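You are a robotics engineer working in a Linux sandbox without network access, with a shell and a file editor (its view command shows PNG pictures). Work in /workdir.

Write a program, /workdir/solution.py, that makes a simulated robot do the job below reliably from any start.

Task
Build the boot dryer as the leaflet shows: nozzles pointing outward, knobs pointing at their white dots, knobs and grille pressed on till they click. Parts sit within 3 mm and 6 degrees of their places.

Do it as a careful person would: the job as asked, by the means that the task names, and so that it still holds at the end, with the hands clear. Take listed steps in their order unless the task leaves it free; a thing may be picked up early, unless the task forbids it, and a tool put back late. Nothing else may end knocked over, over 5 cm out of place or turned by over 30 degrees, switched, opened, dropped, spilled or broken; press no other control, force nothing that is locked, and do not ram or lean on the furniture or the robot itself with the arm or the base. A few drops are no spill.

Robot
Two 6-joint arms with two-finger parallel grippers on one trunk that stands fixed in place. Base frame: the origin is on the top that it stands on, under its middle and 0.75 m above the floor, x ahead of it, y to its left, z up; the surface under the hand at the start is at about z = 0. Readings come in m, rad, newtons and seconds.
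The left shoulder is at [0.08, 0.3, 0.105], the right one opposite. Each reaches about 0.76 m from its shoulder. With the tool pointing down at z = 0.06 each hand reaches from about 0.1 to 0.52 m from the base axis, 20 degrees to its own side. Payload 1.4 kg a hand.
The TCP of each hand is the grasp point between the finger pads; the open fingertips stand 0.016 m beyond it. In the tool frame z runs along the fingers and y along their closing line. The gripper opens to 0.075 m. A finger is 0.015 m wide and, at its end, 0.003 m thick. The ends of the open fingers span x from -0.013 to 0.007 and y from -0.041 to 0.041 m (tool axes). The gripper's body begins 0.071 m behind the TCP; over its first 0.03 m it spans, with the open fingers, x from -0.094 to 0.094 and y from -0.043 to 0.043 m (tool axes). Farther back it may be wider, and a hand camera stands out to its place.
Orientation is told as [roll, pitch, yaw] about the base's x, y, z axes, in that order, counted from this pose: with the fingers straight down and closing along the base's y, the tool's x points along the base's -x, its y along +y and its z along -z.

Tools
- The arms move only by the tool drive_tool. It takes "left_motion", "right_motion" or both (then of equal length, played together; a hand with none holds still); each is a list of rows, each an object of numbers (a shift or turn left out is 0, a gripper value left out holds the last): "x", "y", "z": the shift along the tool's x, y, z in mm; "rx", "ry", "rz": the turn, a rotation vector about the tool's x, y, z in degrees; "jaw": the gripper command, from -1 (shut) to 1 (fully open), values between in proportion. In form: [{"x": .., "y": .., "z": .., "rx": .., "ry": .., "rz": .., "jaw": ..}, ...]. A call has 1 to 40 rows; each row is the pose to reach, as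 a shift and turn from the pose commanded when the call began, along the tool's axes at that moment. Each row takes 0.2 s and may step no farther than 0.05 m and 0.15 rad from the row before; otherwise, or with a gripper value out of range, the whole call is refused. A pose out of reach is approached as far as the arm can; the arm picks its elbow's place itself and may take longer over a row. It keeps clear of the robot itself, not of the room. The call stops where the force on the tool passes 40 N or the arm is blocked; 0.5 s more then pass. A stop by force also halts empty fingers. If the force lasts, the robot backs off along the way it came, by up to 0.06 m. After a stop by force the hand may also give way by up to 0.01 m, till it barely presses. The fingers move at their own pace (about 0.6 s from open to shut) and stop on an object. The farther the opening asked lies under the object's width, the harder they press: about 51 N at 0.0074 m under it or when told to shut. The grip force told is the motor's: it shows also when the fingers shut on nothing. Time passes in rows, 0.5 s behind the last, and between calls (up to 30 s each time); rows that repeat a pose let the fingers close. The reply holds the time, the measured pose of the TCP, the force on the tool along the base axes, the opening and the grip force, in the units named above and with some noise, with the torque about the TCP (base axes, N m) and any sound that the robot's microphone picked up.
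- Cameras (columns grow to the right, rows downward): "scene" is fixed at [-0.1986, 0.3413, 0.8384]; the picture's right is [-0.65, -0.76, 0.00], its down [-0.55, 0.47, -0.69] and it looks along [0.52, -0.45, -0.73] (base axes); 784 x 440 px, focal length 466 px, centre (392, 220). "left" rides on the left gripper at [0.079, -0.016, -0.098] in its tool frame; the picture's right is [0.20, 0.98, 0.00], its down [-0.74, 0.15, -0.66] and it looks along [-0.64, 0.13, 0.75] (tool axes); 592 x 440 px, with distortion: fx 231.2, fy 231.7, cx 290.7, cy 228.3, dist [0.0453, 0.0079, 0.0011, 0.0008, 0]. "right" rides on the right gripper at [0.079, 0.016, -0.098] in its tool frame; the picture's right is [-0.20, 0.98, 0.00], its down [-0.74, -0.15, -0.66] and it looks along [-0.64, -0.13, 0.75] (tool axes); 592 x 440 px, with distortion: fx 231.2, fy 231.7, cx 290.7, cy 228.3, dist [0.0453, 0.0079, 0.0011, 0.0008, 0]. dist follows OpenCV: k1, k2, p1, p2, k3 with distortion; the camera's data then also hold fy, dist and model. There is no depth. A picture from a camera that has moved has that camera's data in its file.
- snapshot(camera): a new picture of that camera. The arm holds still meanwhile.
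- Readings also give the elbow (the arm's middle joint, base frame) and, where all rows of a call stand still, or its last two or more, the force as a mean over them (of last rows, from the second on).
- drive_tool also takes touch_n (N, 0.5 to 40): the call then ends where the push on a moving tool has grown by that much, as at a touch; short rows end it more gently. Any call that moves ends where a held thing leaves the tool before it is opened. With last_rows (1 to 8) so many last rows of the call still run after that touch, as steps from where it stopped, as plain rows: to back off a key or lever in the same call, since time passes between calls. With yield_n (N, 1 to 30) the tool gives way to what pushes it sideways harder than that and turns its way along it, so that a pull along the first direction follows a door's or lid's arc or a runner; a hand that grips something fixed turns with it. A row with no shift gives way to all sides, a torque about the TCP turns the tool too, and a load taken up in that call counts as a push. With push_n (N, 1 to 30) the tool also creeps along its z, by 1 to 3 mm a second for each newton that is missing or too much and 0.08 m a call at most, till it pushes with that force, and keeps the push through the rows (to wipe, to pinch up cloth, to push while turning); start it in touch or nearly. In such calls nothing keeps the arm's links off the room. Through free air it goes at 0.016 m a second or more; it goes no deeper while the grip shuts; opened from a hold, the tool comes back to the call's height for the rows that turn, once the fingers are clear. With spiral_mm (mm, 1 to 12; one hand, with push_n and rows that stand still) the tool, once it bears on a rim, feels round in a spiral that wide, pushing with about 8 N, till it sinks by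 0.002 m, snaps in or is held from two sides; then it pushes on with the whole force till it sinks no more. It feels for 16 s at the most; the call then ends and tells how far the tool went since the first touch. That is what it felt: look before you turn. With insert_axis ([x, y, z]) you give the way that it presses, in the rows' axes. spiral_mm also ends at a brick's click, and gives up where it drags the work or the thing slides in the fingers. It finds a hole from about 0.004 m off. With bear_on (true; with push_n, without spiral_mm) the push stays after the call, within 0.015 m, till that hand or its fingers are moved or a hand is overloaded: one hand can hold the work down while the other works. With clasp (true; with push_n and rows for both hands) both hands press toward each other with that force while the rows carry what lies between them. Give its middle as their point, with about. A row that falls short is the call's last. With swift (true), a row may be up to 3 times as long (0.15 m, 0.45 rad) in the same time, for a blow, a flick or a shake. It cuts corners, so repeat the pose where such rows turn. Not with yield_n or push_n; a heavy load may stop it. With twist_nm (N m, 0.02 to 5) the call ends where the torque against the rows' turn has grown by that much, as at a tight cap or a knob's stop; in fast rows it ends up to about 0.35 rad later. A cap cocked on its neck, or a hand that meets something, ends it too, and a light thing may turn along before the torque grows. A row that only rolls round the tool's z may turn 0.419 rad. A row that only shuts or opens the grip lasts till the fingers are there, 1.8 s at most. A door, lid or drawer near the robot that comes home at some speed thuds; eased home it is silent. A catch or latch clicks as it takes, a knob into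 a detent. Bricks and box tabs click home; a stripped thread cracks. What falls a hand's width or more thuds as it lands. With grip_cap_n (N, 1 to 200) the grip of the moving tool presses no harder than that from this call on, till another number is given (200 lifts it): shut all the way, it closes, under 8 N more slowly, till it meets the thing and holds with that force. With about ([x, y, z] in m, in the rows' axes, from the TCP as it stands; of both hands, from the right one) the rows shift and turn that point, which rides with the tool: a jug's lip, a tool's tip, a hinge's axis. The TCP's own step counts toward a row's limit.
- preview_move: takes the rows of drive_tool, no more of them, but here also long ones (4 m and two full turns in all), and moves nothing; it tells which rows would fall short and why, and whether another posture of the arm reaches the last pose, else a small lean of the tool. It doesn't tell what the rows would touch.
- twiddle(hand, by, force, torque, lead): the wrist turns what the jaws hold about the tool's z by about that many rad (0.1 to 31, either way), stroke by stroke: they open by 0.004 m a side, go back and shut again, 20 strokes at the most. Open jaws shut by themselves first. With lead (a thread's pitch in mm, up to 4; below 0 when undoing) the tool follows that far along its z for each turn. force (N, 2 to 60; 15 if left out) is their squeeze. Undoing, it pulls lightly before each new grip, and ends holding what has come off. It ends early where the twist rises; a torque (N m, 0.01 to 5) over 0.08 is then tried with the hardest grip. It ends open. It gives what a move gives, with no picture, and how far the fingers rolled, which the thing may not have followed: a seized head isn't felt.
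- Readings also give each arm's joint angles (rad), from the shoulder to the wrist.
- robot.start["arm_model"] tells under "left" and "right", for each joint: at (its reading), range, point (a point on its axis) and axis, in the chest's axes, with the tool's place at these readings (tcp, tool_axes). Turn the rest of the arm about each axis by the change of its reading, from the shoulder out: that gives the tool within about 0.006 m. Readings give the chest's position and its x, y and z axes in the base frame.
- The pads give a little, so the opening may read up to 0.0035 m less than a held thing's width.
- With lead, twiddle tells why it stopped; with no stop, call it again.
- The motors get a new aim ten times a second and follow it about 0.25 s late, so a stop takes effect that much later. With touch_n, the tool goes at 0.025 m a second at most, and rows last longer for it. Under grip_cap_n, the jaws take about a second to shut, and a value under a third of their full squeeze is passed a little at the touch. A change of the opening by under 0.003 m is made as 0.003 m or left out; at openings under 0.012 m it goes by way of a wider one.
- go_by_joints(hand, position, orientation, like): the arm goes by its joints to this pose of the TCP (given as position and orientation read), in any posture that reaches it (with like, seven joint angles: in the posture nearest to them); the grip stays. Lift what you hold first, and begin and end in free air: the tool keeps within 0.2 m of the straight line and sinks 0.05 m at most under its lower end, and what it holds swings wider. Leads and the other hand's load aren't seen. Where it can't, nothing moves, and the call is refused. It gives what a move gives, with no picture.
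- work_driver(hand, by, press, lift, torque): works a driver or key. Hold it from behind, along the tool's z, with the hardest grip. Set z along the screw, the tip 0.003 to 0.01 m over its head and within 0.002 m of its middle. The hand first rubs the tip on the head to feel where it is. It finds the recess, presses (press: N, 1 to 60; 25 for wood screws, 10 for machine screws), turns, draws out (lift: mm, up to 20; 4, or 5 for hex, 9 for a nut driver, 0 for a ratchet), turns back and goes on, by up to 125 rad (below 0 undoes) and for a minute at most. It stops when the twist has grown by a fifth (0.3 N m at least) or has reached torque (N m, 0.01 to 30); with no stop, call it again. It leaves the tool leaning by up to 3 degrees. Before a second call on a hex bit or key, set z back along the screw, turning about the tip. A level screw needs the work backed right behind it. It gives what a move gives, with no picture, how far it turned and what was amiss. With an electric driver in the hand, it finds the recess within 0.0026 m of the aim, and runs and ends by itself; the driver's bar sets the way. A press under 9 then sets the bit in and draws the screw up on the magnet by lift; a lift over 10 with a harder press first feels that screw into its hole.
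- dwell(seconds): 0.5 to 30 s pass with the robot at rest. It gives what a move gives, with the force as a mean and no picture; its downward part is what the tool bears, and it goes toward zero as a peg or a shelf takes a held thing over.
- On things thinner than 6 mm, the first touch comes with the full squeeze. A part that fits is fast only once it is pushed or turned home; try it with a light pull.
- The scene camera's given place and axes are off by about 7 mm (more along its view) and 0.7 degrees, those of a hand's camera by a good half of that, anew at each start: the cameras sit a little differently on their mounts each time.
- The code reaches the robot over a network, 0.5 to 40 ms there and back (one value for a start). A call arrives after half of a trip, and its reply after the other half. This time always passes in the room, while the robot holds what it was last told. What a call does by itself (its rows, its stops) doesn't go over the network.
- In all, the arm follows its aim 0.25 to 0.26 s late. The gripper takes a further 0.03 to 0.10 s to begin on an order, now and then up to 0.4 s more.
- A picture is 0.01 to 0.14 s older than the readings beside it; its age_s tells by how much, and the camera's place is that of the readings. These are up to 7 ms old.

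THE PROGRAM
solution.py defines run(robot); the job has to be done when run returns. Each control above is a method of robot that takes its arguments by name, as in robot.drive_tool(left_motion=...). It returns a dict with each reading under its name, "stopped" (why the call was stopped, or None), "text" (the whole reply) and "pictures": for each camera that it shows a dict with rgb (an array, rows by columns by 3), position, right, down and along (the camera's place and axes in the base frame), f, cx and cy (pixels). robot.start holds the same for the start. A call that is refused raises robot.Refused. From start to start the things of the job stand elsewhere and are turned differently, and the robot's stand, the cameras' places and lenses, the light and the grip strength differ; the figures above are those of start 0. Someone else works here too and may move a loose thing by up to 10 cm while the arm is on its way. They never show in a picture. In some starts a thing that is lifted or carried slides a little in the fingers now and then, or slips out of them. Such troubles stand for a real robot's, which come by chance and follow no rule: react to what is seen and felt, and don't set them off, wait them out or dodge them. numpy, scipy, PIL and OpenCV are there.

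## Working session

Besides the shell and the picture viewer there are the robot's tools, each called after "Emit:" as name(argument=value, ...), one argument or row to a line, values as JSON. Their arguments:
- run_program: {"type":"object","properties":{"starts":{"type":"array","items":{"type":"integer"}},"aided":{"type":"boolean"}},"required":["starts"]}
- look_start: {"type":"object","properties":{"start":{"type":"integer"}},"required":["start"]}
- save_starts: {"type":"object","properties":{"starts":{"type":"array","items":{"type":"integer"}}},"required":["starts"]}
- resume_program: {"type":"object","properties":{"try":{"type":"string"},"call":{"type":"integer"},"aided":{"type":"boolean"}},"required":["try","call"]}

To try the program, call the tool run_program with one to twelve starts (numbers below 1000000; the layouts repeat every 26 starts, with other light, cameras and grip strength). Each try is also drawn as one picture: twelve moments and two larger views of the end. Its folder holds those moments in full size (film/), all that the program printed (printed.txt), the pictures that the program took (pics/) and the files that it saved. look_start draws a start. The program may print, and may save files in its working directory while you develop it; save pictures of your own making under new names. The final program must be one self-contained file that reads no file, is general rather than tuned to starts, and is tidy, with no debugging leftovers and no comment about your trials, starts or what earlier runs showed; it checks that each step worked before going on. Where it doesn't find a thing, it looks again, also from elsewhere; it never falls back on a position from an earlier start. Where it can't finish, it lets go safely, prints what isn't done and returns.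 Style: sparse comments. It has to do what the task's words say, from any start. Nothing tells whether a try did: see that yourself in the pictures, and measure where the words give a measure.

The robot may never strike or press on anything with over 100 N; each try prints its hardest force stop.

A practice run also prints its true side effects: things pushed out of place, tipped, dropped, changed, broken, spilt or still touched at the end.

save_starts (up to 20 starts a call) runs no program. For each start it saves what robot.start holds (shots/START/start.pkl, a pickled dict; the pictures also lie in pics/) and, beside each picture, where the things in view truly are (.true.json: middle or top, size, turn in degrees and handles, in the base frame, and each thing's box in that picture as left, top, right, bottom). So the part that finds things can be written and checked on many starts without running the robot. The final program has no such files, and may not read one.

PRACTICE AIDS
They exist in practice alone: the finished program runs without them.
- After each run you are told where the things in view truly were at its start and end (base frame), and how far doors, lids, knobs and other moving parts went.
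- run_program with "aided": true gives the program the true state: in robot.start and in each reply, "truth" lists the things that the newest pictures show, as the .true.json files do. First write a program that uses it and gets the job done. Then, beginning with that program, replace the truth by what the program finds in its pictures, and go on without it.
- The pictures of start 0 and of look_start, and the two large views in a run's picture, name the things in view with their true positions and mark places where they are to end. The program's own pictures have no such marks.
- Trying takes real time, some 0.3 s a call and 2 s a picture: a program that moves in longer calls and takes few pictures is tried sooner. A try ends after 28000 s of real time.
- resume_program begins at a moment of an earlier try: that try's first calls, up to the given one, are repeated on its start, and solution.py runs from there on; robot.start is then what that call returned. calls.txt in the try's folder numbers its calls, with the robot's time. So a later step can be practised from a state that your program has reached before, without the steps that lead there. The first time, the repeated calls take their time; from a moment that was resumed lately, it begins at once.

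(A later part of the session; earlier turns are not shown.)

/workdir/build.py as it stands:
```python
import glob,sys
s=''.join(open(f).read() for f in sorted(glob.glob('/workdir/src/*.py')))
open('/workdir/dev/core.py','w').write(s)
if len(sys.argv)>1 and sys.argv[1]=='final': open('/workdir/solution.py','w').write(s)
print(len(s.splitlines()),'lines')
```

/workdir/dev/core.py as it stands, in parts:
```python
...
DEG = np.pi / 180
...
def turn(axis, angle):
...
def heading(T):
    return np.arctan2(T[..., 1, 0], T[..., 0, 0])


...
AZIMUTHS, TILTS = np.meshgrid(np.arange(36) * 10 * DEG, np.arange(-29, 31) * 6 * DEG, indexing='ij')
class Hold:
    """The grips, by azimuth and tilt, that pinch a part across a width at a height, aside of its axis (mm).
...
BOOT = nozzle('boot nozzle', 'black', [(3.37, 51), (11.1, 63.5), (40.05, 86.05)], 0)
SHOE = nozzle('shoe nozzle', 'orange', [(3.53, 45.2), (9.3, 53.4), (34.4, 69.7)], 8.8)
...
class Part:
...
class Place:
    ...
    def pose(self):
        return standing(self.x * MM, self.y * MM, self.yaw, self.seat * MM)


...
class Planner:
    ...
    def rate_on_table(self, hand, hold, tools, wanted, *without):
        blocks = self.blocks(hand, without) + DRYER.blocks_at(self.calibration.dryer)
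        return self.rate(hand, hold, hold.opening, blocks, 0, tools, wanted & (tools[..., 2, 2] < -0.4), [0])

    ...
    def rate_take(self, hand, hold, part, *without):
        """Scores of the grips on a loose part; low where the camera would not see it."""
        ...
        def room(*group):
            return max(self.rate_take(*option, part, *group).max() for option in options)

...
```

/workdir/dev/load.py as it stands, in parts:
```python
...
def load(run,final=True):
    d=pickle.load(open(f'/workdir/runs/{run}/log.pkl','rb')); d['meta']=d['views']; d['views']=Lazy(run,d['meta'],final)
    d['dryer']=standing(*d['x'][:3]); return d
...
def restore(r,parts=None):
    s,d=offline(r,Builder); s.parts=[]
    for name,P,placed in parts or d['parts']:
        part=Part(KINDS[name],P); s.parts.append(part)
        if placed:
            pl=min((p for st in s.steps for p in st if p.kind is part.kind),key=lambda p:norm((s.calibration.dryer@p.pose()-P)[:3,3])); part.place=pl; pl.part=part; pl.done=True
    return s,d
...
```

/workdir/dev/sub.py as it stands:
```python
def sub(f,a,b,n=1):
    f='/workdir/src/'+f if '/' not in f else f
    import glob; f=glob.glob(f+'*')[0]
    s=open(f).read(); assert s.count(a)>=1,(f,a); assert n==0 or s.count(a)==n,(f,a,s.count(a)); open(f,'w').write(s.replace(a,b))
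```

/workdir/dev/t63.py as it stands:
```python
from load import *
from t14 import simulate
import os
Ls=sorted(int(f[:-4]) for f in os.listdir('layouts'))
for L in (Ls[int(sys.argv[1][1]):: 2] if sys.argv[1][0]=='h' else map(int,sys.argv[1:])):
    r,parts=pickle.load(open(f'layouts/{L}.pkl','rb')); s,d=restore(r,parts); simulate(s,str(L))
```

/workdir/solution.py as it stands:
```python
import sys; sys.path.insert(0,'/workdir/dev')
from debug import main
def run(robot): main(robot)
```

```bash
cd /workdir/dev; echo '{}' > config.json; cat t14.py | head -60; cat > t64.py <<'EOF'
from load import *
r,parts=pickle.load(open('layouts/8.pkl','rb')); s,d=restore(r,parts)
print(s.bounds, s.room['walls'][0][0][:3,3]+s.room['walls'][0][1])
for p in s.parts: print(p.kind.name,(p.pose[:2,3]*1000).round(),round(heading(p.pose)/DEG))
p=min((p for p in s.parts if p.kind is BOOT),key=lambda p:p.pose[1,3])
s.parts=[q for q in s.parts if q.kind in (BOOT,SHOE)]
for h in BOOT.holds+[Hold(BOOT.shape,**k) for k in (dict(width=37,height=38,tolerance=40,rough=True,shallow=True),dict(width=36,height=42,tolerance=40,rough=True),dict(width=36,height=46,tolerance=40,rough=True),dict(width=36,height=42,tolerance=60,rough=True),dict(width=36,height=44,tolerance=90,rough=True),dict(width=37,height=30,rough=True))]:
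    sc=s.rate_take('right',h,p); k=np.unravel_index(sc.argmax(),sc.shape)
    print(h.width,h.point,h.allowed.sum(),round(sc.max()*1000,1),round(AZIMUTHS[k]/DEG),round(TILTS[k]/DEG),(sc>0.002).sum())
EOF
python3 t64.py
```

```text
from load import *
import time
def routes(s,m):
    arm=s.arms[m.hand]; tool=m.part.pose@m.grip; held=inv(m.grip); out=''
    end=(s.calibration.dryer@m.target if m.place else m.target)@m.grip
    legs=[('a',s.space(m.hand,OPEN),PARKED,arm.joints(overlook(tool,s.leaves_level(m,tool))))]
    if not m.part.place: legs.append(('b',s.space(m.hand,m.hold.width,m.part,held),arm.joints(raised(tool,0.04)),arm.joints(raised(end,(m.place.entry-m.place.seat+16)*MM if m.place else 0.04))))
    for name,sp,a,b in legs:
        t=time.time()
        try: r=sp.route(a,b)
        except Failed: out+=f'<{name} FAIL>'; continue
        L=norm(np.diff(s.calibration.tool(m.hand,densify(np.r_[[a],r],0.05))[:,:3,3],axis=0)).sum()
        if time.time()-t>6 or L>1.3: out+=f'<{name} {time.time()-t:.0f}s {L:.1f}m>'
    return out
def simulate(s,name):
    out=name+':'; t=time.time()
    for step in s.steps:
        for _ in range(12):
            places=[p for p in step if not p.done]
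            if not places: break
            m=s.choose(places)
            if not m:
                out+=' NONE:'+places[0].kind.name+str([(p.pose[:2,3]*1000).round() for p in s.parts if p.kind is places[0].kind and not p.place]); p=places[0].part or [p for p in s.parts if p.kind is places[0].kind and not p.place][0]; m=Move(0,p,'x',None,np.eye(4),places[0].pose(),places[0])
            else: out+=f" {m.part.kind.name[:2]}{m.hand[0].upper()}{'@' if m.part.place else '' if m.place else '>'}{round(np.sign(-m.grip[2,0])*(180-lean(m.grip)/DEG))}{'~'*m.hold.rough}{'!'*round((KEEP_OFF-s.keep_off)/0.006)}"+(f'({(m.score-.06)*1000:.0f})' if m.place and m.score<0.068 else '')
            if m.hold is not None: out+=routes(s,m)
            if m.place:
                m.part.place=m.place; m.place.part=m.part; m.part.pose=s.calibration.dryer@m.target
                off=wrap(heading(m.target)-m.place.yaw,2*np.pi/m.place.kind.turns)/DEG; m.place.done=abs(off)<1
                if not m.place.done: out+=f'[{off:.0f}]'
            else: m.part.pose=m.target
    print(out,f'{time.time()-t:.0f}s',flush=True)
if __name__=='__main__':
  for r in runs(sys.argv[1])[int(sys.argv[2])::2]:
    s,d=offline(r,Builder); D,tr=truth(startof(r)); G=d['dryer']@inv(D)
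    try: s.parts=[Part(KINDS[k],P) for k,P in pickle.load(open(f'/tmp/parts_{r}.pkl','rb'))]
    except IOError:
        s.detect()
        for k,P in tr:
            if min([norm((G@P)[:2,3]-p.pose[:2,3]) for p in s.parts if p.kind is k]+[1])>0.012 and k in s.missing(): s.parts.append(Part(k,G@P))
        pickle.dump([(p.kind.name,p.pose) for p in s.parts],open(f'/tmp/parts_{r}.pkl','wb'))
    simulate(s,r)
[[-0.1 -0.8  0. ]
 [ 0.7  0.4  0. ]] [ 2.  -0.8  1. ]
air tube [290. 177.] 0
shoe nozzle [439.  48.] -4
boot nozzle [384. 157.] -7
drip cup [214. 104.] 0
drip cup [ 121. -525.] 0
drip cup [ 268. -663.] 0
extension [527. 103.] 0
air tube [439. -17.] 0
extension [ 316. -537.] 0
drip cup [332. 287.] 0
shoe nozzle [ 339. -444.] -165
air tube [ 493. -530.] 0
timer knob [ 237. -494.] 58
boot nozzle [ 358. -717.] 21
heat knob [ 426. -428.] 150
air tube [ 614. -527.] 0
cedar block [ 473. -614.] -140
grille [233.   8.] 0
filter [ 92. -24.] 148
0.0375 [0. 0. 0.] 1021 -27.0 160 -24 0
0.0375 [0. 0. 0.] 1541 -25.7 160 -12 0
0.0375 [0. 0. 0.] 1607 -21.0 340 48 0
0.037 [0. 0. 0.] 772 -20.5 340 54 0
0.037 [0. 0. 0.] 854 6.0 330 54 1
0.036000000000000004 [0. 0. 0.] 524 -20.5 340 54 0
0.036000000000000004 [0. 0. 0.] 430 -25.6 160 -12 0
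0.036000000000000004 [0. 0. 0.] 524 -20.5 340 54 0
0.036000000000000004 [0. 0. 0.] 476 -25.6 160 -12 0
0.037 [0. 0. 0.] 1525 19.1 30 -48 1
```

```bash
cd /workdir; cat src/10_shapes.py
```

```text
# ---------------------------------------------------------------- shapes

def slab(low, high, corner=0.0):
    """A block: its pose, its half sizes and the radius of its four upright corners."""
    return shift(np.add(low, high) / 2), np.subtract(high, low) / 2, corner


def post(a, b, radius):
    T = shift(np.add(a, b) / 2)
    T[:3, :3] = Rotation.align_vectors([np.subtract(b, a)], [Z])[0].as_matrix()
    return T, np.array([radius, radius, norm(np.subtract(b, a)) / 2]), radius


def distance(blocks, points, reach=0.08):
    """Signed distance from each point to the nearest block, at most reach."""
    flat = points.reshape(-1, 3).T.astype(np.float32)
    out = np.full(flat.shape[1], reach)
    for T, half, corner in blocks if flat.size else ():
        size = np.abs(T[:3, :3]) @ half + reach
        near = np.flatnonzero((np.abs(flat - T[:3, 3:].astype(np.float32)) < size[:, None]).all(0))
        if len(near):
            x, y, z = np.abs(T[:3, :3].T @ (flat[:, near] - T[:3, 3:])) - (half - [corner, corner, 0])[:, None]
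            side = np.hypot(x.clip(0), y.clip(0)) + np.maximum(x, y).clip(None, 0) - corner
            gap = np.hypot(side.clip(0), z.clip(0)) + np.maximum(side, z).clip(None, 0)
            out[near] = np.minimum(out[near], gap)
    return out.reshape(points.shape[:-1])


class Shape:
    """A thing's edges, its curved outlines, the convex solids that hide things and the blocks that bound it.

    Built in millimetres. A line's sign is +1 where its outer side is the brighter one, -1 where it is
    the darker one and 0 where either may be; it shows only from the side that `face` points to.
    A line with a fillet is a rounded right-angled corner.
    """

    def __init__(self):
        self.lines, self.sweeps, self.solids, self.blocks = [], [], [], []
        self.colour = None

    def line(self, points, tangent, outward, sign=0, face=(0, 0, 0), fillet=0):
        tangent, outward, face = (np.broadcast_to(np.array(v, float), points.shape) for v in (tangent, outward, face))
        sign, fillet = np.full((2, len(points)), [[sign], [fillet * MM]])
        self.lines.append((points * MM, unit(tangent), unit(outward), sign, face, fillet))

    def segment(self, a, b, outward, n, sign=0, face=(0, 0, 0), fillet=0):
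        self.line(between(a, b, n), np.subtract(b, a), outward, sign, face, fillet)

    def rim(self, r, z, up, n, fillet):
        """The rounded upper (up is +1) or lower (-1) end of an upright rod."""
        u = circle(n)
        self.line(u * r + z * Z, np.cross(Z, u), u + up * Z, fillet=fillet)

    def ring(self, r, z, n, sign=0, side=0, at=(0, 0)):
        """A circle on a top face (side 0), or only its near (+1) or far (-1) half."""
        u = circle(n)
        self.line(u * r + [*at, z], np.cross(Z, u), u, sign, side * u if side else Z)

    def sweep(self, centres, axes, radii, slopes):
        self.sweeps.append((centres * MM, axes, radii * MM, slopes))

    def solid(self, corners):
        corners = np.asarray(corners, float) * MM
        self.solids.append((corners, np.unique(ConvexHull(corners).equations.round(7), axis=0)))

    def rod(self, r, z0, z1, n, at=(0, 0), r1=None):
        r1 = r1 or r
        self.sweep(between([*at, z0], [*at, z1], n), np.tile(Z, (n, 1)), between(r, r1, n),
                   np.full(n, (r1 - r) / (z1 - z0)))
        self.solid(np.r_[circle(16) * r + [*at, z0], circle(16) * r1 + [*at, z1]])
        self.blocks.append(post(np.array([*at, z0]) * MM, np.array([*at, z1]) * MM, r * MM))

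    def can(self, r, height, top, foot, n, m, r1=None):
        """A rod from the ground up, with fillets at its top and its foot."""
        self.rod(r, 0, height, n, r1=r1)
        self.rim(r1 or r, height, 1, m, top)
        self.rim(r, 0, -1, m, foot)

    def box(self, hx, hy, z0, z1, top, foot, side, n):
        for k, (j, z, fillet) in itertools.product((1, -1), ((1, z1, top), (-1, z0, foot))):
            self.segment((2 - hx, k * hy, z), (hx - 2, k * hy, z), (0, k, j), n, fillet=fillet)
            self.segment((k * hx, 2 - hy, z), (k * hx, hy - 2, z), (k, 0, j), n // 3, fillet=fillet)
            self.segment((k * hx, j * hy, z0 + 2), (k * hx, j * hy, z1 - 2), (k, j, 0), n, fillet=side)
        self.solid(list(itertools.product((hx, -hx), (hy, -hy), (z0, z1))))
        self.blocks.append(slab(np.array([-hx, -hy, z0]) * MM, np.array([hx, hy, z1]) * MM))

    def finish(self):
        self.lines = [np.concatenate(column) for column in zip(*self.lines)]
        self.sweeps = [np.concatenate(column) for column in zip(*self.sweeps)]
        self.corners = np.concatenate([corners for corners, _ in self.solids])
        self.middle = (self.corners.min(0) + self.corners.max(0)) / 2
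        return self

    def blocks_at(self, pose):
        return [(pose @ T, half, corner) for T, half, corner in self.blocks]

    def probes(self, scale=1.0, grow=0.0):
        """Points all over the shape's blocks, shrunk or grown."""
        ring = np.r_[circle(8), [0 * Z]]
        return np.concatenate([apply(T, ((ring if corner else np.sign(ring)) + k * Z) * (half * scale + grow))
                               for T, half, corner in self.blocks
                               for k in np.linspace(-1, 1, 2 + int(half[2] / 0.015))])

    def edges(self, eye):
        """Edge points as seen from eye, their normals across the line of sight, signs and visibility."""
        points, tangent, outward, sign, face, fillet = self.lines
        ray = unit(points - eye)
        normal = np.cross(ray, tangent)
        shown = ((face * ray).sum(1) <= 0) & (norm(normal) > 0.12)
        normal = unit(normal) * np.where((normal * outward).sum(1) < 0, -1, 1)[:, None]
        points = points + fillet[:, None] * (normal - np.sqrt(2) * outward)
        shown &= (fillet == 0) | ((normal * outward).sum(1) > np.sqrt(0.5))
        if self.sweeps:
            centres, axes, radii, slopes = self.sweeps
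            along = ((eye - centres) * axes).sum(1)
            across = eye - centres - along[:, None] * axes
            c = ((radii + slopes * along) / np.maximum(norm(across), 1e-6)).clip(-1, 1)[:, None]
            for k in (1, -1):
                u = c * unit(across) + k * np.sqrt(1 - c * c) * np.cross(axes, unit(across))
                points = np.r_[points, centres + radii[:, None] * u]
                normal = np.r_[normal, unit(u - slopes[:, None] * axes)]
                shown = np.r_[shown, np.abs(c[:, 0]) < 0.97]
                sign = np.r_[sign, 0 * radii]
        return points, normal, sign, shown

    def hides(self, eye, points, grow=-0.7 * MM):
        hidden = np.zeros(len(points), bool)
        for _, planes in self.solids:
            rate = (points - eye) @ planes[:, :3].T
            t = -(planes[:, :3] @ eye + planes[:, 3] - grow) / np.where(np.abs(rate) < 1e-12, 1e-12, rate)
            hidden |= np.where(rate < 0, t, 0).max(1) < np.where(rate < 0, 1, t).min(1).clip(None, 1)
        return hidden


DECK, SPIGOT_TOP = 49.8, 84
SPIGOTS = [(68.2, 85.2), (68.2, -85.2), (-68, 85.2), (-68, -85.2)]
WELL_X, SLOT_X, HEAT_X, TIMER_X = 30.1, 97, -37.7, -91.9


def dryer_shape(r=15.3, vent=11.65, bar=1.2, well=24.25, lip=55.85, wall=26.9, sx=7.45, sy=20.8, edge=1.05):
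    s = Shape()
    hx, hy, corner = 120, 135, 22.3
    for z, inset, side in ((DECK - 0.4, 0.4, -1), (DECK - edge, 0.2, 1), (4.1, 0, 1)):
        for k, u in enumerate(np.split(circle(24), 4)):
            centre = [(hx - corner) * (1, -1, -1, 1)[k], (hy - corner) * (1, 1, -1, -1)[k], z]
            s.line(u * (corner - inset) + centre, np.cross(Z, u), u, 0, side * u)
        for k in (1, -1):
            x, y = k * (hx - inset), k * (hy - inset)
            s.segment((x, corner - hy, z), (x, hy - corner, z), k * X, 30, 0, side * k * X)
            s.segment((corner - hx, y, z), (hx - corner, y, z), k * Y, 26, 0, side * k * Y)
    rim = circle(16) * corner + np.sign(circle(16)) * [hx - corner, hy - corner, 0]
    s.solid(np.r_[rim + 4.1 * Z, rim + (DECK - 0.4) * Z])
    s.blocks.append(slab(np.array([-hx, -hy, 0]) * MM, np.array([hx, hy, DECK]) * MM, corner * MM))
    s.blocks.append(post(WELL_X * MM * X, np.array([WELL_X, 0, 56]) * MM, 27 * MM))
    for x, y in SPIGOTS:
        s.rod(r, DECK, SPIGOT_TOP - 1.5, 8, (x, y))
        s.ring(r, DECK, 24, side=1, at=(x, y))
        s.ring(vent, SPIGOT_TOP, 24, 1, at=(x, y))
        for a, b in itertools.product((X, -X), (Y, -Y)):
            for out, run in ((a, b), (b, a)):
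                start = np.array([x, y, SPIGOT_TOP]) + bar * out
                s.segment(start + 3 * run, start + 10 * run, out, 2, -1, Z)
    s.ring(well, lip, 48, 1, at=(WELL_X, 0))
    s.ring(wall, DECK, 40, side=1, at=(WELL_X, 0))
    for k in (1, -1):
        s.segment((SLOT_X + k * sx, -18, DECK), (SLOT_X + k * sx, 18, DECK), k * X, 10, 1, Z)
        s.segment((SLOT_X - 5, k * sy, DECK), (SLOT_X + 5, k * sy, DECK), k * Y, 4, 1, Z)
    for x in (HEAT_X, TIMER_X):
        s.ring(3.04, DECK, 16, -1, at=(x, 23))
        s.ring(2.6, 57, 8, -1, at=(x, 0))
    return s.finish()


def tube_shape(height, r, step, length=19.85, spigot=15.45, ledge=1.1, foot=0.1, top=3.7, vent=11.55):
    s = Shape()
    shoulder = height - length
    s.can(r, shoulder, ledge, foot, int(height // 6), 40)
    s.ring(step, shoulder, 40, side=1)
    s.rod(spigot, shoulder, height - 1.5, 5)
    s.rim(spigot, height, 1, 32, top)
    s.ring(vent, height, 24, 1)
    return s.finish()


def cup_shape(wall=12.9, top=0.1, foot=1.4, inner=27.7, hub=20.16, hole=15.8):
    s = Shape()
    s.can(30, wall, top, foot, 4, 56)
    s.ring(inner, wall, 48, 1)
    s.ring(hub, 14, 40, -1)
    s.ring(hole, 14, 40, 1)
    s.solid(np.r_[circle(16) * hub, circle(16) * hub + 14 * Z])
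    return s.finish()


def grille_shape(r=29.87, height=21.6, top=2.5, foot=0.4, first=24.15, pitch=5.51, width=2.54):
    s = Shape()
    s.can(r, height, top, foot, 6, 56)
    for k in range(3):
        s.ring(first - k * pitch, height, 24, 1)
        s.ring(first - k * pitch - width, height, 24, -1)
    return s.finish()


def filter_shape(r=23.9, disc=12.4, top=0.5, foot=2.8, green=20.8, level=12.2, hx=16, hy=3, fin=1):
    s = Shape()
    s.can(r, disc, top, foot, 3, 48)
    s.ring(green, level, 40, 1)
    s.box(hx, hy, level, 28, fin, 0.1, fin, 6)
    return s.finish()


def cedar_shape(hx=20, hy=6.85, height=45, top=2.7, foot=1, side=0.1):
    s = Shape()
    s.box(hx, hy, 0, height, top, foot, side, 15)
    return s.finish()


def knob_shape(r, r1, end, top=2.6, foot=0.2, height=18.5, start=1.6, half=1.75, level=18.2):
    s = Shape()
    s.can(r, height, top, foot, 6, 32, r1)
    for k in (1, -1):
        s.segment((start + 1, k * half, level), (end - 1, k * half, level), k * Y, 8, -1, Z)
    s.segment((start, -0.5, level), (start, 0.5, level), -X, 1, -1, Z)
    return s.finish()


def nozzle_shape(spine, mouth, radii=(18.45, 17.2, 20.05, 11.27), collar=32, foot=0.3, r=18.72):
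    """A collar and a spout that follows a cubic Bezier curve; spine holds x and z of its last three points."""
    s = Shape()
    s.rod(r, 0, collar, 8)
    s.rim(r, 0, -1, 40, foot)
    curve = BPoly(np.c_[np.insert([(0, collar), *spine], 1, 0, 1), radii][:, None], [0, 1])

    def stations(t):
        value, speed = curve(t), curve(t, 1)
        return value[:, :3], unit(speed[:, :3]), value[:, 3], speed[:, 3] / norm(speed[:, :3])

    s.sweep(*stations(between(0, 1, 18)))
    centres, axes, radii, _ = stations(np.linspace(0, 1, 5))
    spokes = [circle(24) @ [np.cross(Y, axis), Y, axis] for axis in axes]
    rings = [centre + r * u for centre, r, u in zip(centres, radii, spokes)]
    for k in range(4):
        s.solid(np.r_[rings[k], rings[k + 1]])
        s.blocks.append(post(centres[k] * MM, centres[k + 1] * MM, radii[k:k + 2].mean() * MM))
    out, tangent = spokes[-1], np.cross(axes[-1], spokes[-1])
    s.line(rings[-1], tangent, out + axes[-1], fillet=0.1)
    if mouth:
        s.line(centres[-1] + mouth * out, tangent, out, 1, axes[-1])
    return s.finish()


def leaflet_shape(half=206, length=295, tip=28 * DEG):
    s = Shape()
    top = length * np.array([np.sin(tip), 0, np.cos(tip)])
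    s.segment(-half * Y, half * Y, -top, 40)
    s.segment(top - half * Y, top + half * Y, top, 20)
    for k in (1, -1):
        s.segment(k * half * Y, top + k * half * Y, k * Y, 25)
    s.solid([a + k * half * Y for a in (0 * top, top, top * [1, 0, 0]) for k in (1, -1)])
    T, size, corner = slab(np.array([0, -half, 0]) * MM, np.array([20, half, length]) * MM)
    s.blocks.append((turn(1, tip) @ T, size, corner))
    return s.finish()


def finger_shape(side):
    """One finger in the tool frame with the jaws shut; side is the sign of its y."""
    s = Shape()
    tip = [(6, 0, 16), (2, 0, 16), (6, 3, 16), (2, 3, 16)]
    knee = [(6, 0, 3), (-10, 0, 6), (6, 5, 3), (-10, 5, 6)]
    root = [(10, 3, -60), (-68, 3, -48), (10, 24, -58), (-68, 24, -48)]
    plate = [(10, 3, -70), (-68, 3, -70), (10, 24, -70), (-68, 24, -70)]
    for lower, upper in ((tip, knee), (knee, root), (root, plate)):
        s.solid(np.array(lower + upper) * [1, side, 1])
    s.segment((6, 0, 0), (6, 0, 1), X, 1)
    return s.finish()


def screen(*spans):
    """A box on the robot that only matters for what it hides."""
    s = Shape()
    s.solid(list(itertools.product(*spans)))
    return s


DRYER = dryer_shape()
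LEAFLET = leaflet_shape()
FINGERS = {side: finger_shape(side) for side in (1, -1)}
PALM = screen((13, -94), (55, -55), (-69, -110))
UPPER_ARM = screen((32, -32), (36, -36), (-30, 150))
FOOT_PLATE = screen((28, -28), (95, -95), (-65, -45))
```

```bash
cd /workdir/dev; cat > t64.py <<'EOF'
from load import *
r,parts=pickle.load(open('layouts/8.pkl','rb')); s,d=restore(r,parts)
print(s.bounds*1000)
p=min((p for p in s.parts if p.kind is BOOT),key=lambda p:p.pose[1,3])
s.parts=[q for q in s.parts if q.kind in (BOOT,SHOE)]
for h in [Hold(BOOT.shape,**k) for k in (dict(width=37,height=38,rough=True),dict(width=37.5,height=28,rough=True))]:
    sc=s.rate_on_table('right',h,p.pose@h.grips,True,p)
    print('    ',' '.join(f'{t/DEG:4.0f}' for t in TILTS[0][18:41]))
    for a in range(36):
        if sc[a].max()>-0.02: print(f'{a*10:4d}',' '.join((f'{x*1000:3.0f}' if x>-0.1 else '  .')+(' ' if ok else '*') for x,ok in zip(sc[a][18:41],h.allowed[a][18:41])))
EOF
python3 t64.py
```

```text
[[-100. -790.    0.]
 [ 705.  380.    0.]]
      -66  -60  -54  -48  -42  -36  -30  -24  -18  -12   -6    0    6   12   18   24   30   36   42   48   54   60   66
  30   .    .   -1*  24*  23*  22*   .*   .*   .*   .*   .*   .*   .*   .*   .*   .*   .*   .*   .*   .*   .*   .*   . 
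  40   .*   .*  -1*  26*  26*  26*  26*  26*  21*   .*   .*   .*   .*   .*   .*   .*   .*   .*   .*   .*   .*   .*   .*
 220   .    .    .    .    .    .    .*   .*   .*   .*   .*   .*   .*   .*   .*   .*   .*  25*  26*  26*  13*   .*   .*
 230   .*   .*   .*   .*   .*   .*   .*   .*   .*   .*   .*   .*   .*   .*   .*   .*  24*  26*  26*  26*  13*   .*   .*
 240   .*   .*   .*   .*   .*   .*   .*   .*   .*   .*   .*   .*   .*   .*   .*  15*  26*  26*  26*  26*  13*   .*   .*
 250   .*   .*   .*   .*   .*   .*   .*   .*   .*   .*   .*   .*   .*   .*   .*  16*  26*  26*  26*  26*  13*   .*   .*
 260   .*   .*   .*   .*   .*   .*   .*   .*   .*   .*   .*   .*   .*   .*   .*  16*  26*  26*  26*  26*  13*   .*   .*
 270   .*   .*   .*   .*   .*   .*   .*   .*   .*   .*   .*   .*   .*   .*   .*  12*  23*  26*  26*  26*  13*   .*   .*
 280   .*   .*   .*   .*   .*   .*   .*   .*   .*   .*   .*   .*   .*   .*  -6*  10*  20*  26*  26*  26*  13*   .*   .*
 290   .*   .*   .*   .*   .*   .*   .*   .*   .*   .*   .*   .*   .*   .*  -7*   9*  19*  26*  26*  26*  14*   .*   .*
 300   .*   .*   .*   .*   .*   .*   .*   .*   .*   .*   .*   .*   .*   .*   .*   5*  17*  22*  26*  26*  14*   .*   .*
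 310   .*   .*   .*   .*   .*   .*   .*   .*   .*   .*   .*   .*   .*   .*   .*  -1*  10*  20*  24*  26*  14*   .*   .*
 320   .*   .*   .*   .*   .*   .*   .*   .*   .*   .*   .*   .*   .*   .*   .*  -7*   0*   8*  15*  23*  14*   .*   .*
 330   .    .    .*   .*   .*   .*   .*   .*   .*   .*   .*   .*   .*   .*   .* -13* -10*  -7*  -3*   1*   6*   .*   . 
      -66  -60  -54  -48  -42  -36  -30  -24  -18  -12   -6    0    6   12   18   24   30   36   42   48   54   60   66
  30   .    .    .    7   25*  23*   .*   .*   .*   .*   .*   .*   .*   .*   .*   .*   .*   .*   .*   .    .    .    . 
  40   .    .    .    7   26*  26*  26*  26*  21*   .*   .*   .*   .*   .*   .*   .*   .*   .*   .*   .*   .*   .*   . 
 220   .    .    .    .    .    .    .    .    .    .*   .*   .*   .*   .*   .*   .*   .*  26*  26*  26*   .*   .*   .*
 230   .    .    .    .    .    .    .    .    .*   .*   .*   .*   .*   .*   .*   .*  24*  26*  26*  26*   .*   .*   .*
 240   .    .    .    .    .    .    .    .*   .*   .*   .*   .*   .*   .*   .*  15*  26*  26*  26*  26*   .*   .*   .*
 250   .    .    .    .    .    .    .*   .*   .*   .*   .*   .*   .*   .*   .*  16*  26*  26*  26*  26*   .*   .*   .*
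 260   .    .    .    .    .    .    .*   .*   .*   .*   .*   .*   .*   .*   .*  16*  26*  26*  26*  26*   .*   .*   .*
 270   .    .    .    .    .    .*   .*   .*   .*   .*   .*   .*   .*   .*  -5*  12*  23*  26*  26*  26*   .*   .*   .*
 280   .    .    .    .    .    .*   .*   .*   .*   .*   .*   .*   .*   .*  -6*  10*  20*  26*  26*  26*   .*   .*   .*
 290   .    .    .    .    .*   .*   .*   .*   .*   .*   .*   .*   .*   .*  -7*   9*  19*  25*  26*  26*   .*   .*   .*
 300   .    .    .    .    .*   .*   .*   .*   .*   .*   .*   .*   .*   .*   .*   5*  17*  22*  26*  26*   .*   .*   .*
 310   .    .    .    .    .*   .*   .*   .*   .*   .*   .*   .*   .*   .*   .*  -1*  10*  19*  23*  26*   .*   .*   .*
 320   .    .    .    .    .*   .*   .*   .*   .*   .*   .*   .*   .*   .*   .*  -7*   0*   8*  15*  23*   .*   .*   . 
 330   .    .    .    .    .*   .*   .*   .*   .*   .*   .*   .*   .*   .*   .* -13* -10*  -7*  -3*   1    .    .    . 
```

```bash
cd /workdir/dev; cat > t64.py <<'EOF'
from load import *
r,parts=pickle.load(open('layouts/8.pkl','rb')); s,d=restore(r,parts)
p=min((p for p in s.parts if p.kind is BOOT),key=lambda p:p.pose[1,3])
s.parts=[q for q in s.parts if q.kind in (BOOT,SHOE)]
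for height in (14,18,22,26,30,34,38):
  h=Hold(BOOT.shape,width=37.5,height=height,shallow=True,rough=True)
  out=[]
  for dy in (-8,-4,0,4,8,11):
    q=Part(BOOT,p.pose@turn(2,dy*DEG)); s.parts[[x.kind is BOOT and x.pose[1,3]<-0.6 for x in s.parts].index(True)]=q
    sc=s.rate_take('right',h,q); k=np.unravel_index(sc.argmax(),sc.shape)
    out.append((round(sc.max()*1000),round(AZIMUTHS[k]/DEG),round(TILTS[k]/DEG),int((sc>0.004).sum())))
  print(height,out)
EOF
python3 t64.py
```

```text
14 [(18, 50, -42, 1), (12, 50, -42, 1), (-21, 340, 42, 0), (-29, 340, 42, 0), (-22, 150, -42, 0), (-27, 150, -12, 0)]
18 [(26, 40, -42, 2), (26, 40, -42, 2), (26, 40, -42, 1), (20, 40, -42, 1), (4, 40, -42, 0), (-24, 330, 48, 0)]
22 [(26, 40, -42, 3), (26, 40, -42, 3), (26, 40, -42, 2), (26, 30, -42, 2), (26, 30, -42, 1), (26, 30, -42, 1)]
26 [(19, 330, 48, 3), (11, 40, -48, 3), (11, 30, -48, 2), (11, 30, -48, 2), (11, 30, -48, 1), (11, 20, -48, 2)]
30 [(26, 50, -48, 2), (11, 50, -48, 2), (1, 330, 48, 0), (-8, 330, 48, 0), (-17, 330, 48, 0), (26, 20, -48, 1)]
34 [(4, 330, 54, 1), (4, 330, 54, 1), (4, 330, 54, 1), (-5, 330, 54, 0), (-15, 330, 54, 0), (-24, 330, 54, 0)]
38 [(26, 330, 54, 2), (16, 330, 54, 2), (6, 330, 54, 1), (-5, 330, 54, 0), (-15, 330, 54, 0), (5, 20, -54, 1)]
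```

```bash
cd /workdir/dev; python3 - <<'EOF'
from sub import sub
sub('60',"""             dict(width=37.5, height=20, rough=True), dict(width=37, height=38, tolerance=40, rough=True)]""",
"""             dict(width=37.5, height=22, shallow=True, rough=True), dict(width=37, height=38, tolerance=40, rough=True)]""")
EOF
cd ..; python3 build.py; cd dev; (timeout 560 python3 t63.py 8 0 2 11 17 > /tmp/a.txt 2>&1 &  timeout 560 python3 t63.py 10 15 5 12 13 > /tmp/b.txt 2>&1; wait); cat /tmp/a.txt /tmp/b.txt
```

```text
2390 lines
8: ceR24 fiR-12 grR12 heR12 tiR18 drR0 drR0 drR0 drL-12 aiR18 aiR18 aiL24 aiR42 exR18 exL48 boR42[30] boR@66 boR>-42~ boR42 shR24[-50] shR@12[-10] shL@78 shR30 34s
0: fiR-6 ceR>-6! ceR12 grR6 heR0 tiR0 drR0 drR0 drL24 drR30(6) aiR12 aiR24 aiL36 aiR36 exR24 exL48 boR42[30] boR@66 boR>48~ boR42[-10] boR@60 shR18[-60] shR@12[-10] shR@78 shL42 47s
2: ceL30 fiL>0 fiL0 grL12 heR12 tiR12 drL0 drR0 drL-6 drR>-36! drL0 aiL12 aiL12 aiR12 aiR12 exR24 exL24 boL>-36 boL42[-60] boR@54 boR>12 boL42 shL>12 shL24 shR24 77s
11: ceR>-20~ ceR24 fiL6 grL12 heR6 tiR6 drR0 drL0 drR0 drL24(6) aiL12 aiR12 aiL18 aiR24 exR24 exL>-18 exL24 boL>0 boL48[20] boL@66 boR>0 boR42 shR24 shR18 60s
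17: ceR42 fiR6 grR6 heR0 tiR6 drR18 drL30(6) drL30(6) drR36(0) aiR12 aiR12 aiR12 aiR24 exR18 exR18 boR30[40] boR@66 boR24(5)[-60] boL@84 shR18[30] shR@18 shL>12 shL42 41s
10: ceR12 fiL>-30 fiR6 grL18 heR12 tiR0 drL0 drL0 drR0 drR18 aiL18 aiL24 aiL48 aiR48 exR24 exL48 boR30[80] boL@66[20] boL@66 boL>12 boR42 shL>-30 shL42 shR24 46s
15: ceR>-12~ ceR12 fiL24 grL-12 heR12 tiR-6 drR0 drR0 drL0 drL6 aiL12 aiR12 aiR18 aiL48 exR18 exL>-12 exL18 boR>-30 boR42 boL>12 boL42 shL24 shR18 58s
5: ceR30(-6) fiL6 grL12 heR-12 tiR18 drR6 drL0 drL0 drR-12 aiL12 aiL12 aiL12 aiL18 exL30 exR48 boR>6 boL42[-50] boR@60 boL>-42 boL42 shL36 shL18 45s
12: ceR24 fiR12 grR12 heR12 tiR12 drR0 drR0 drL-12 drL36(1) aiR12 aiR12 aiL24 aiR48 exR18 exR42 boR42[40] boL@90 boL>0 boR42 shR24[-40] shL@78 shR>12 shR18 46s
13: ceR24 fiR6 grR12 heR12 tiR0 drR0 drR0 drL-12 drR-12 aiR12 aiR18 aiR18 aiL24 exR48 exR48 boR>6 boR30[60] boL@96[20] boR@72 boL>-36 boR42 shR24[-60] shR@6[-20] shL@72 shR24 52s
```

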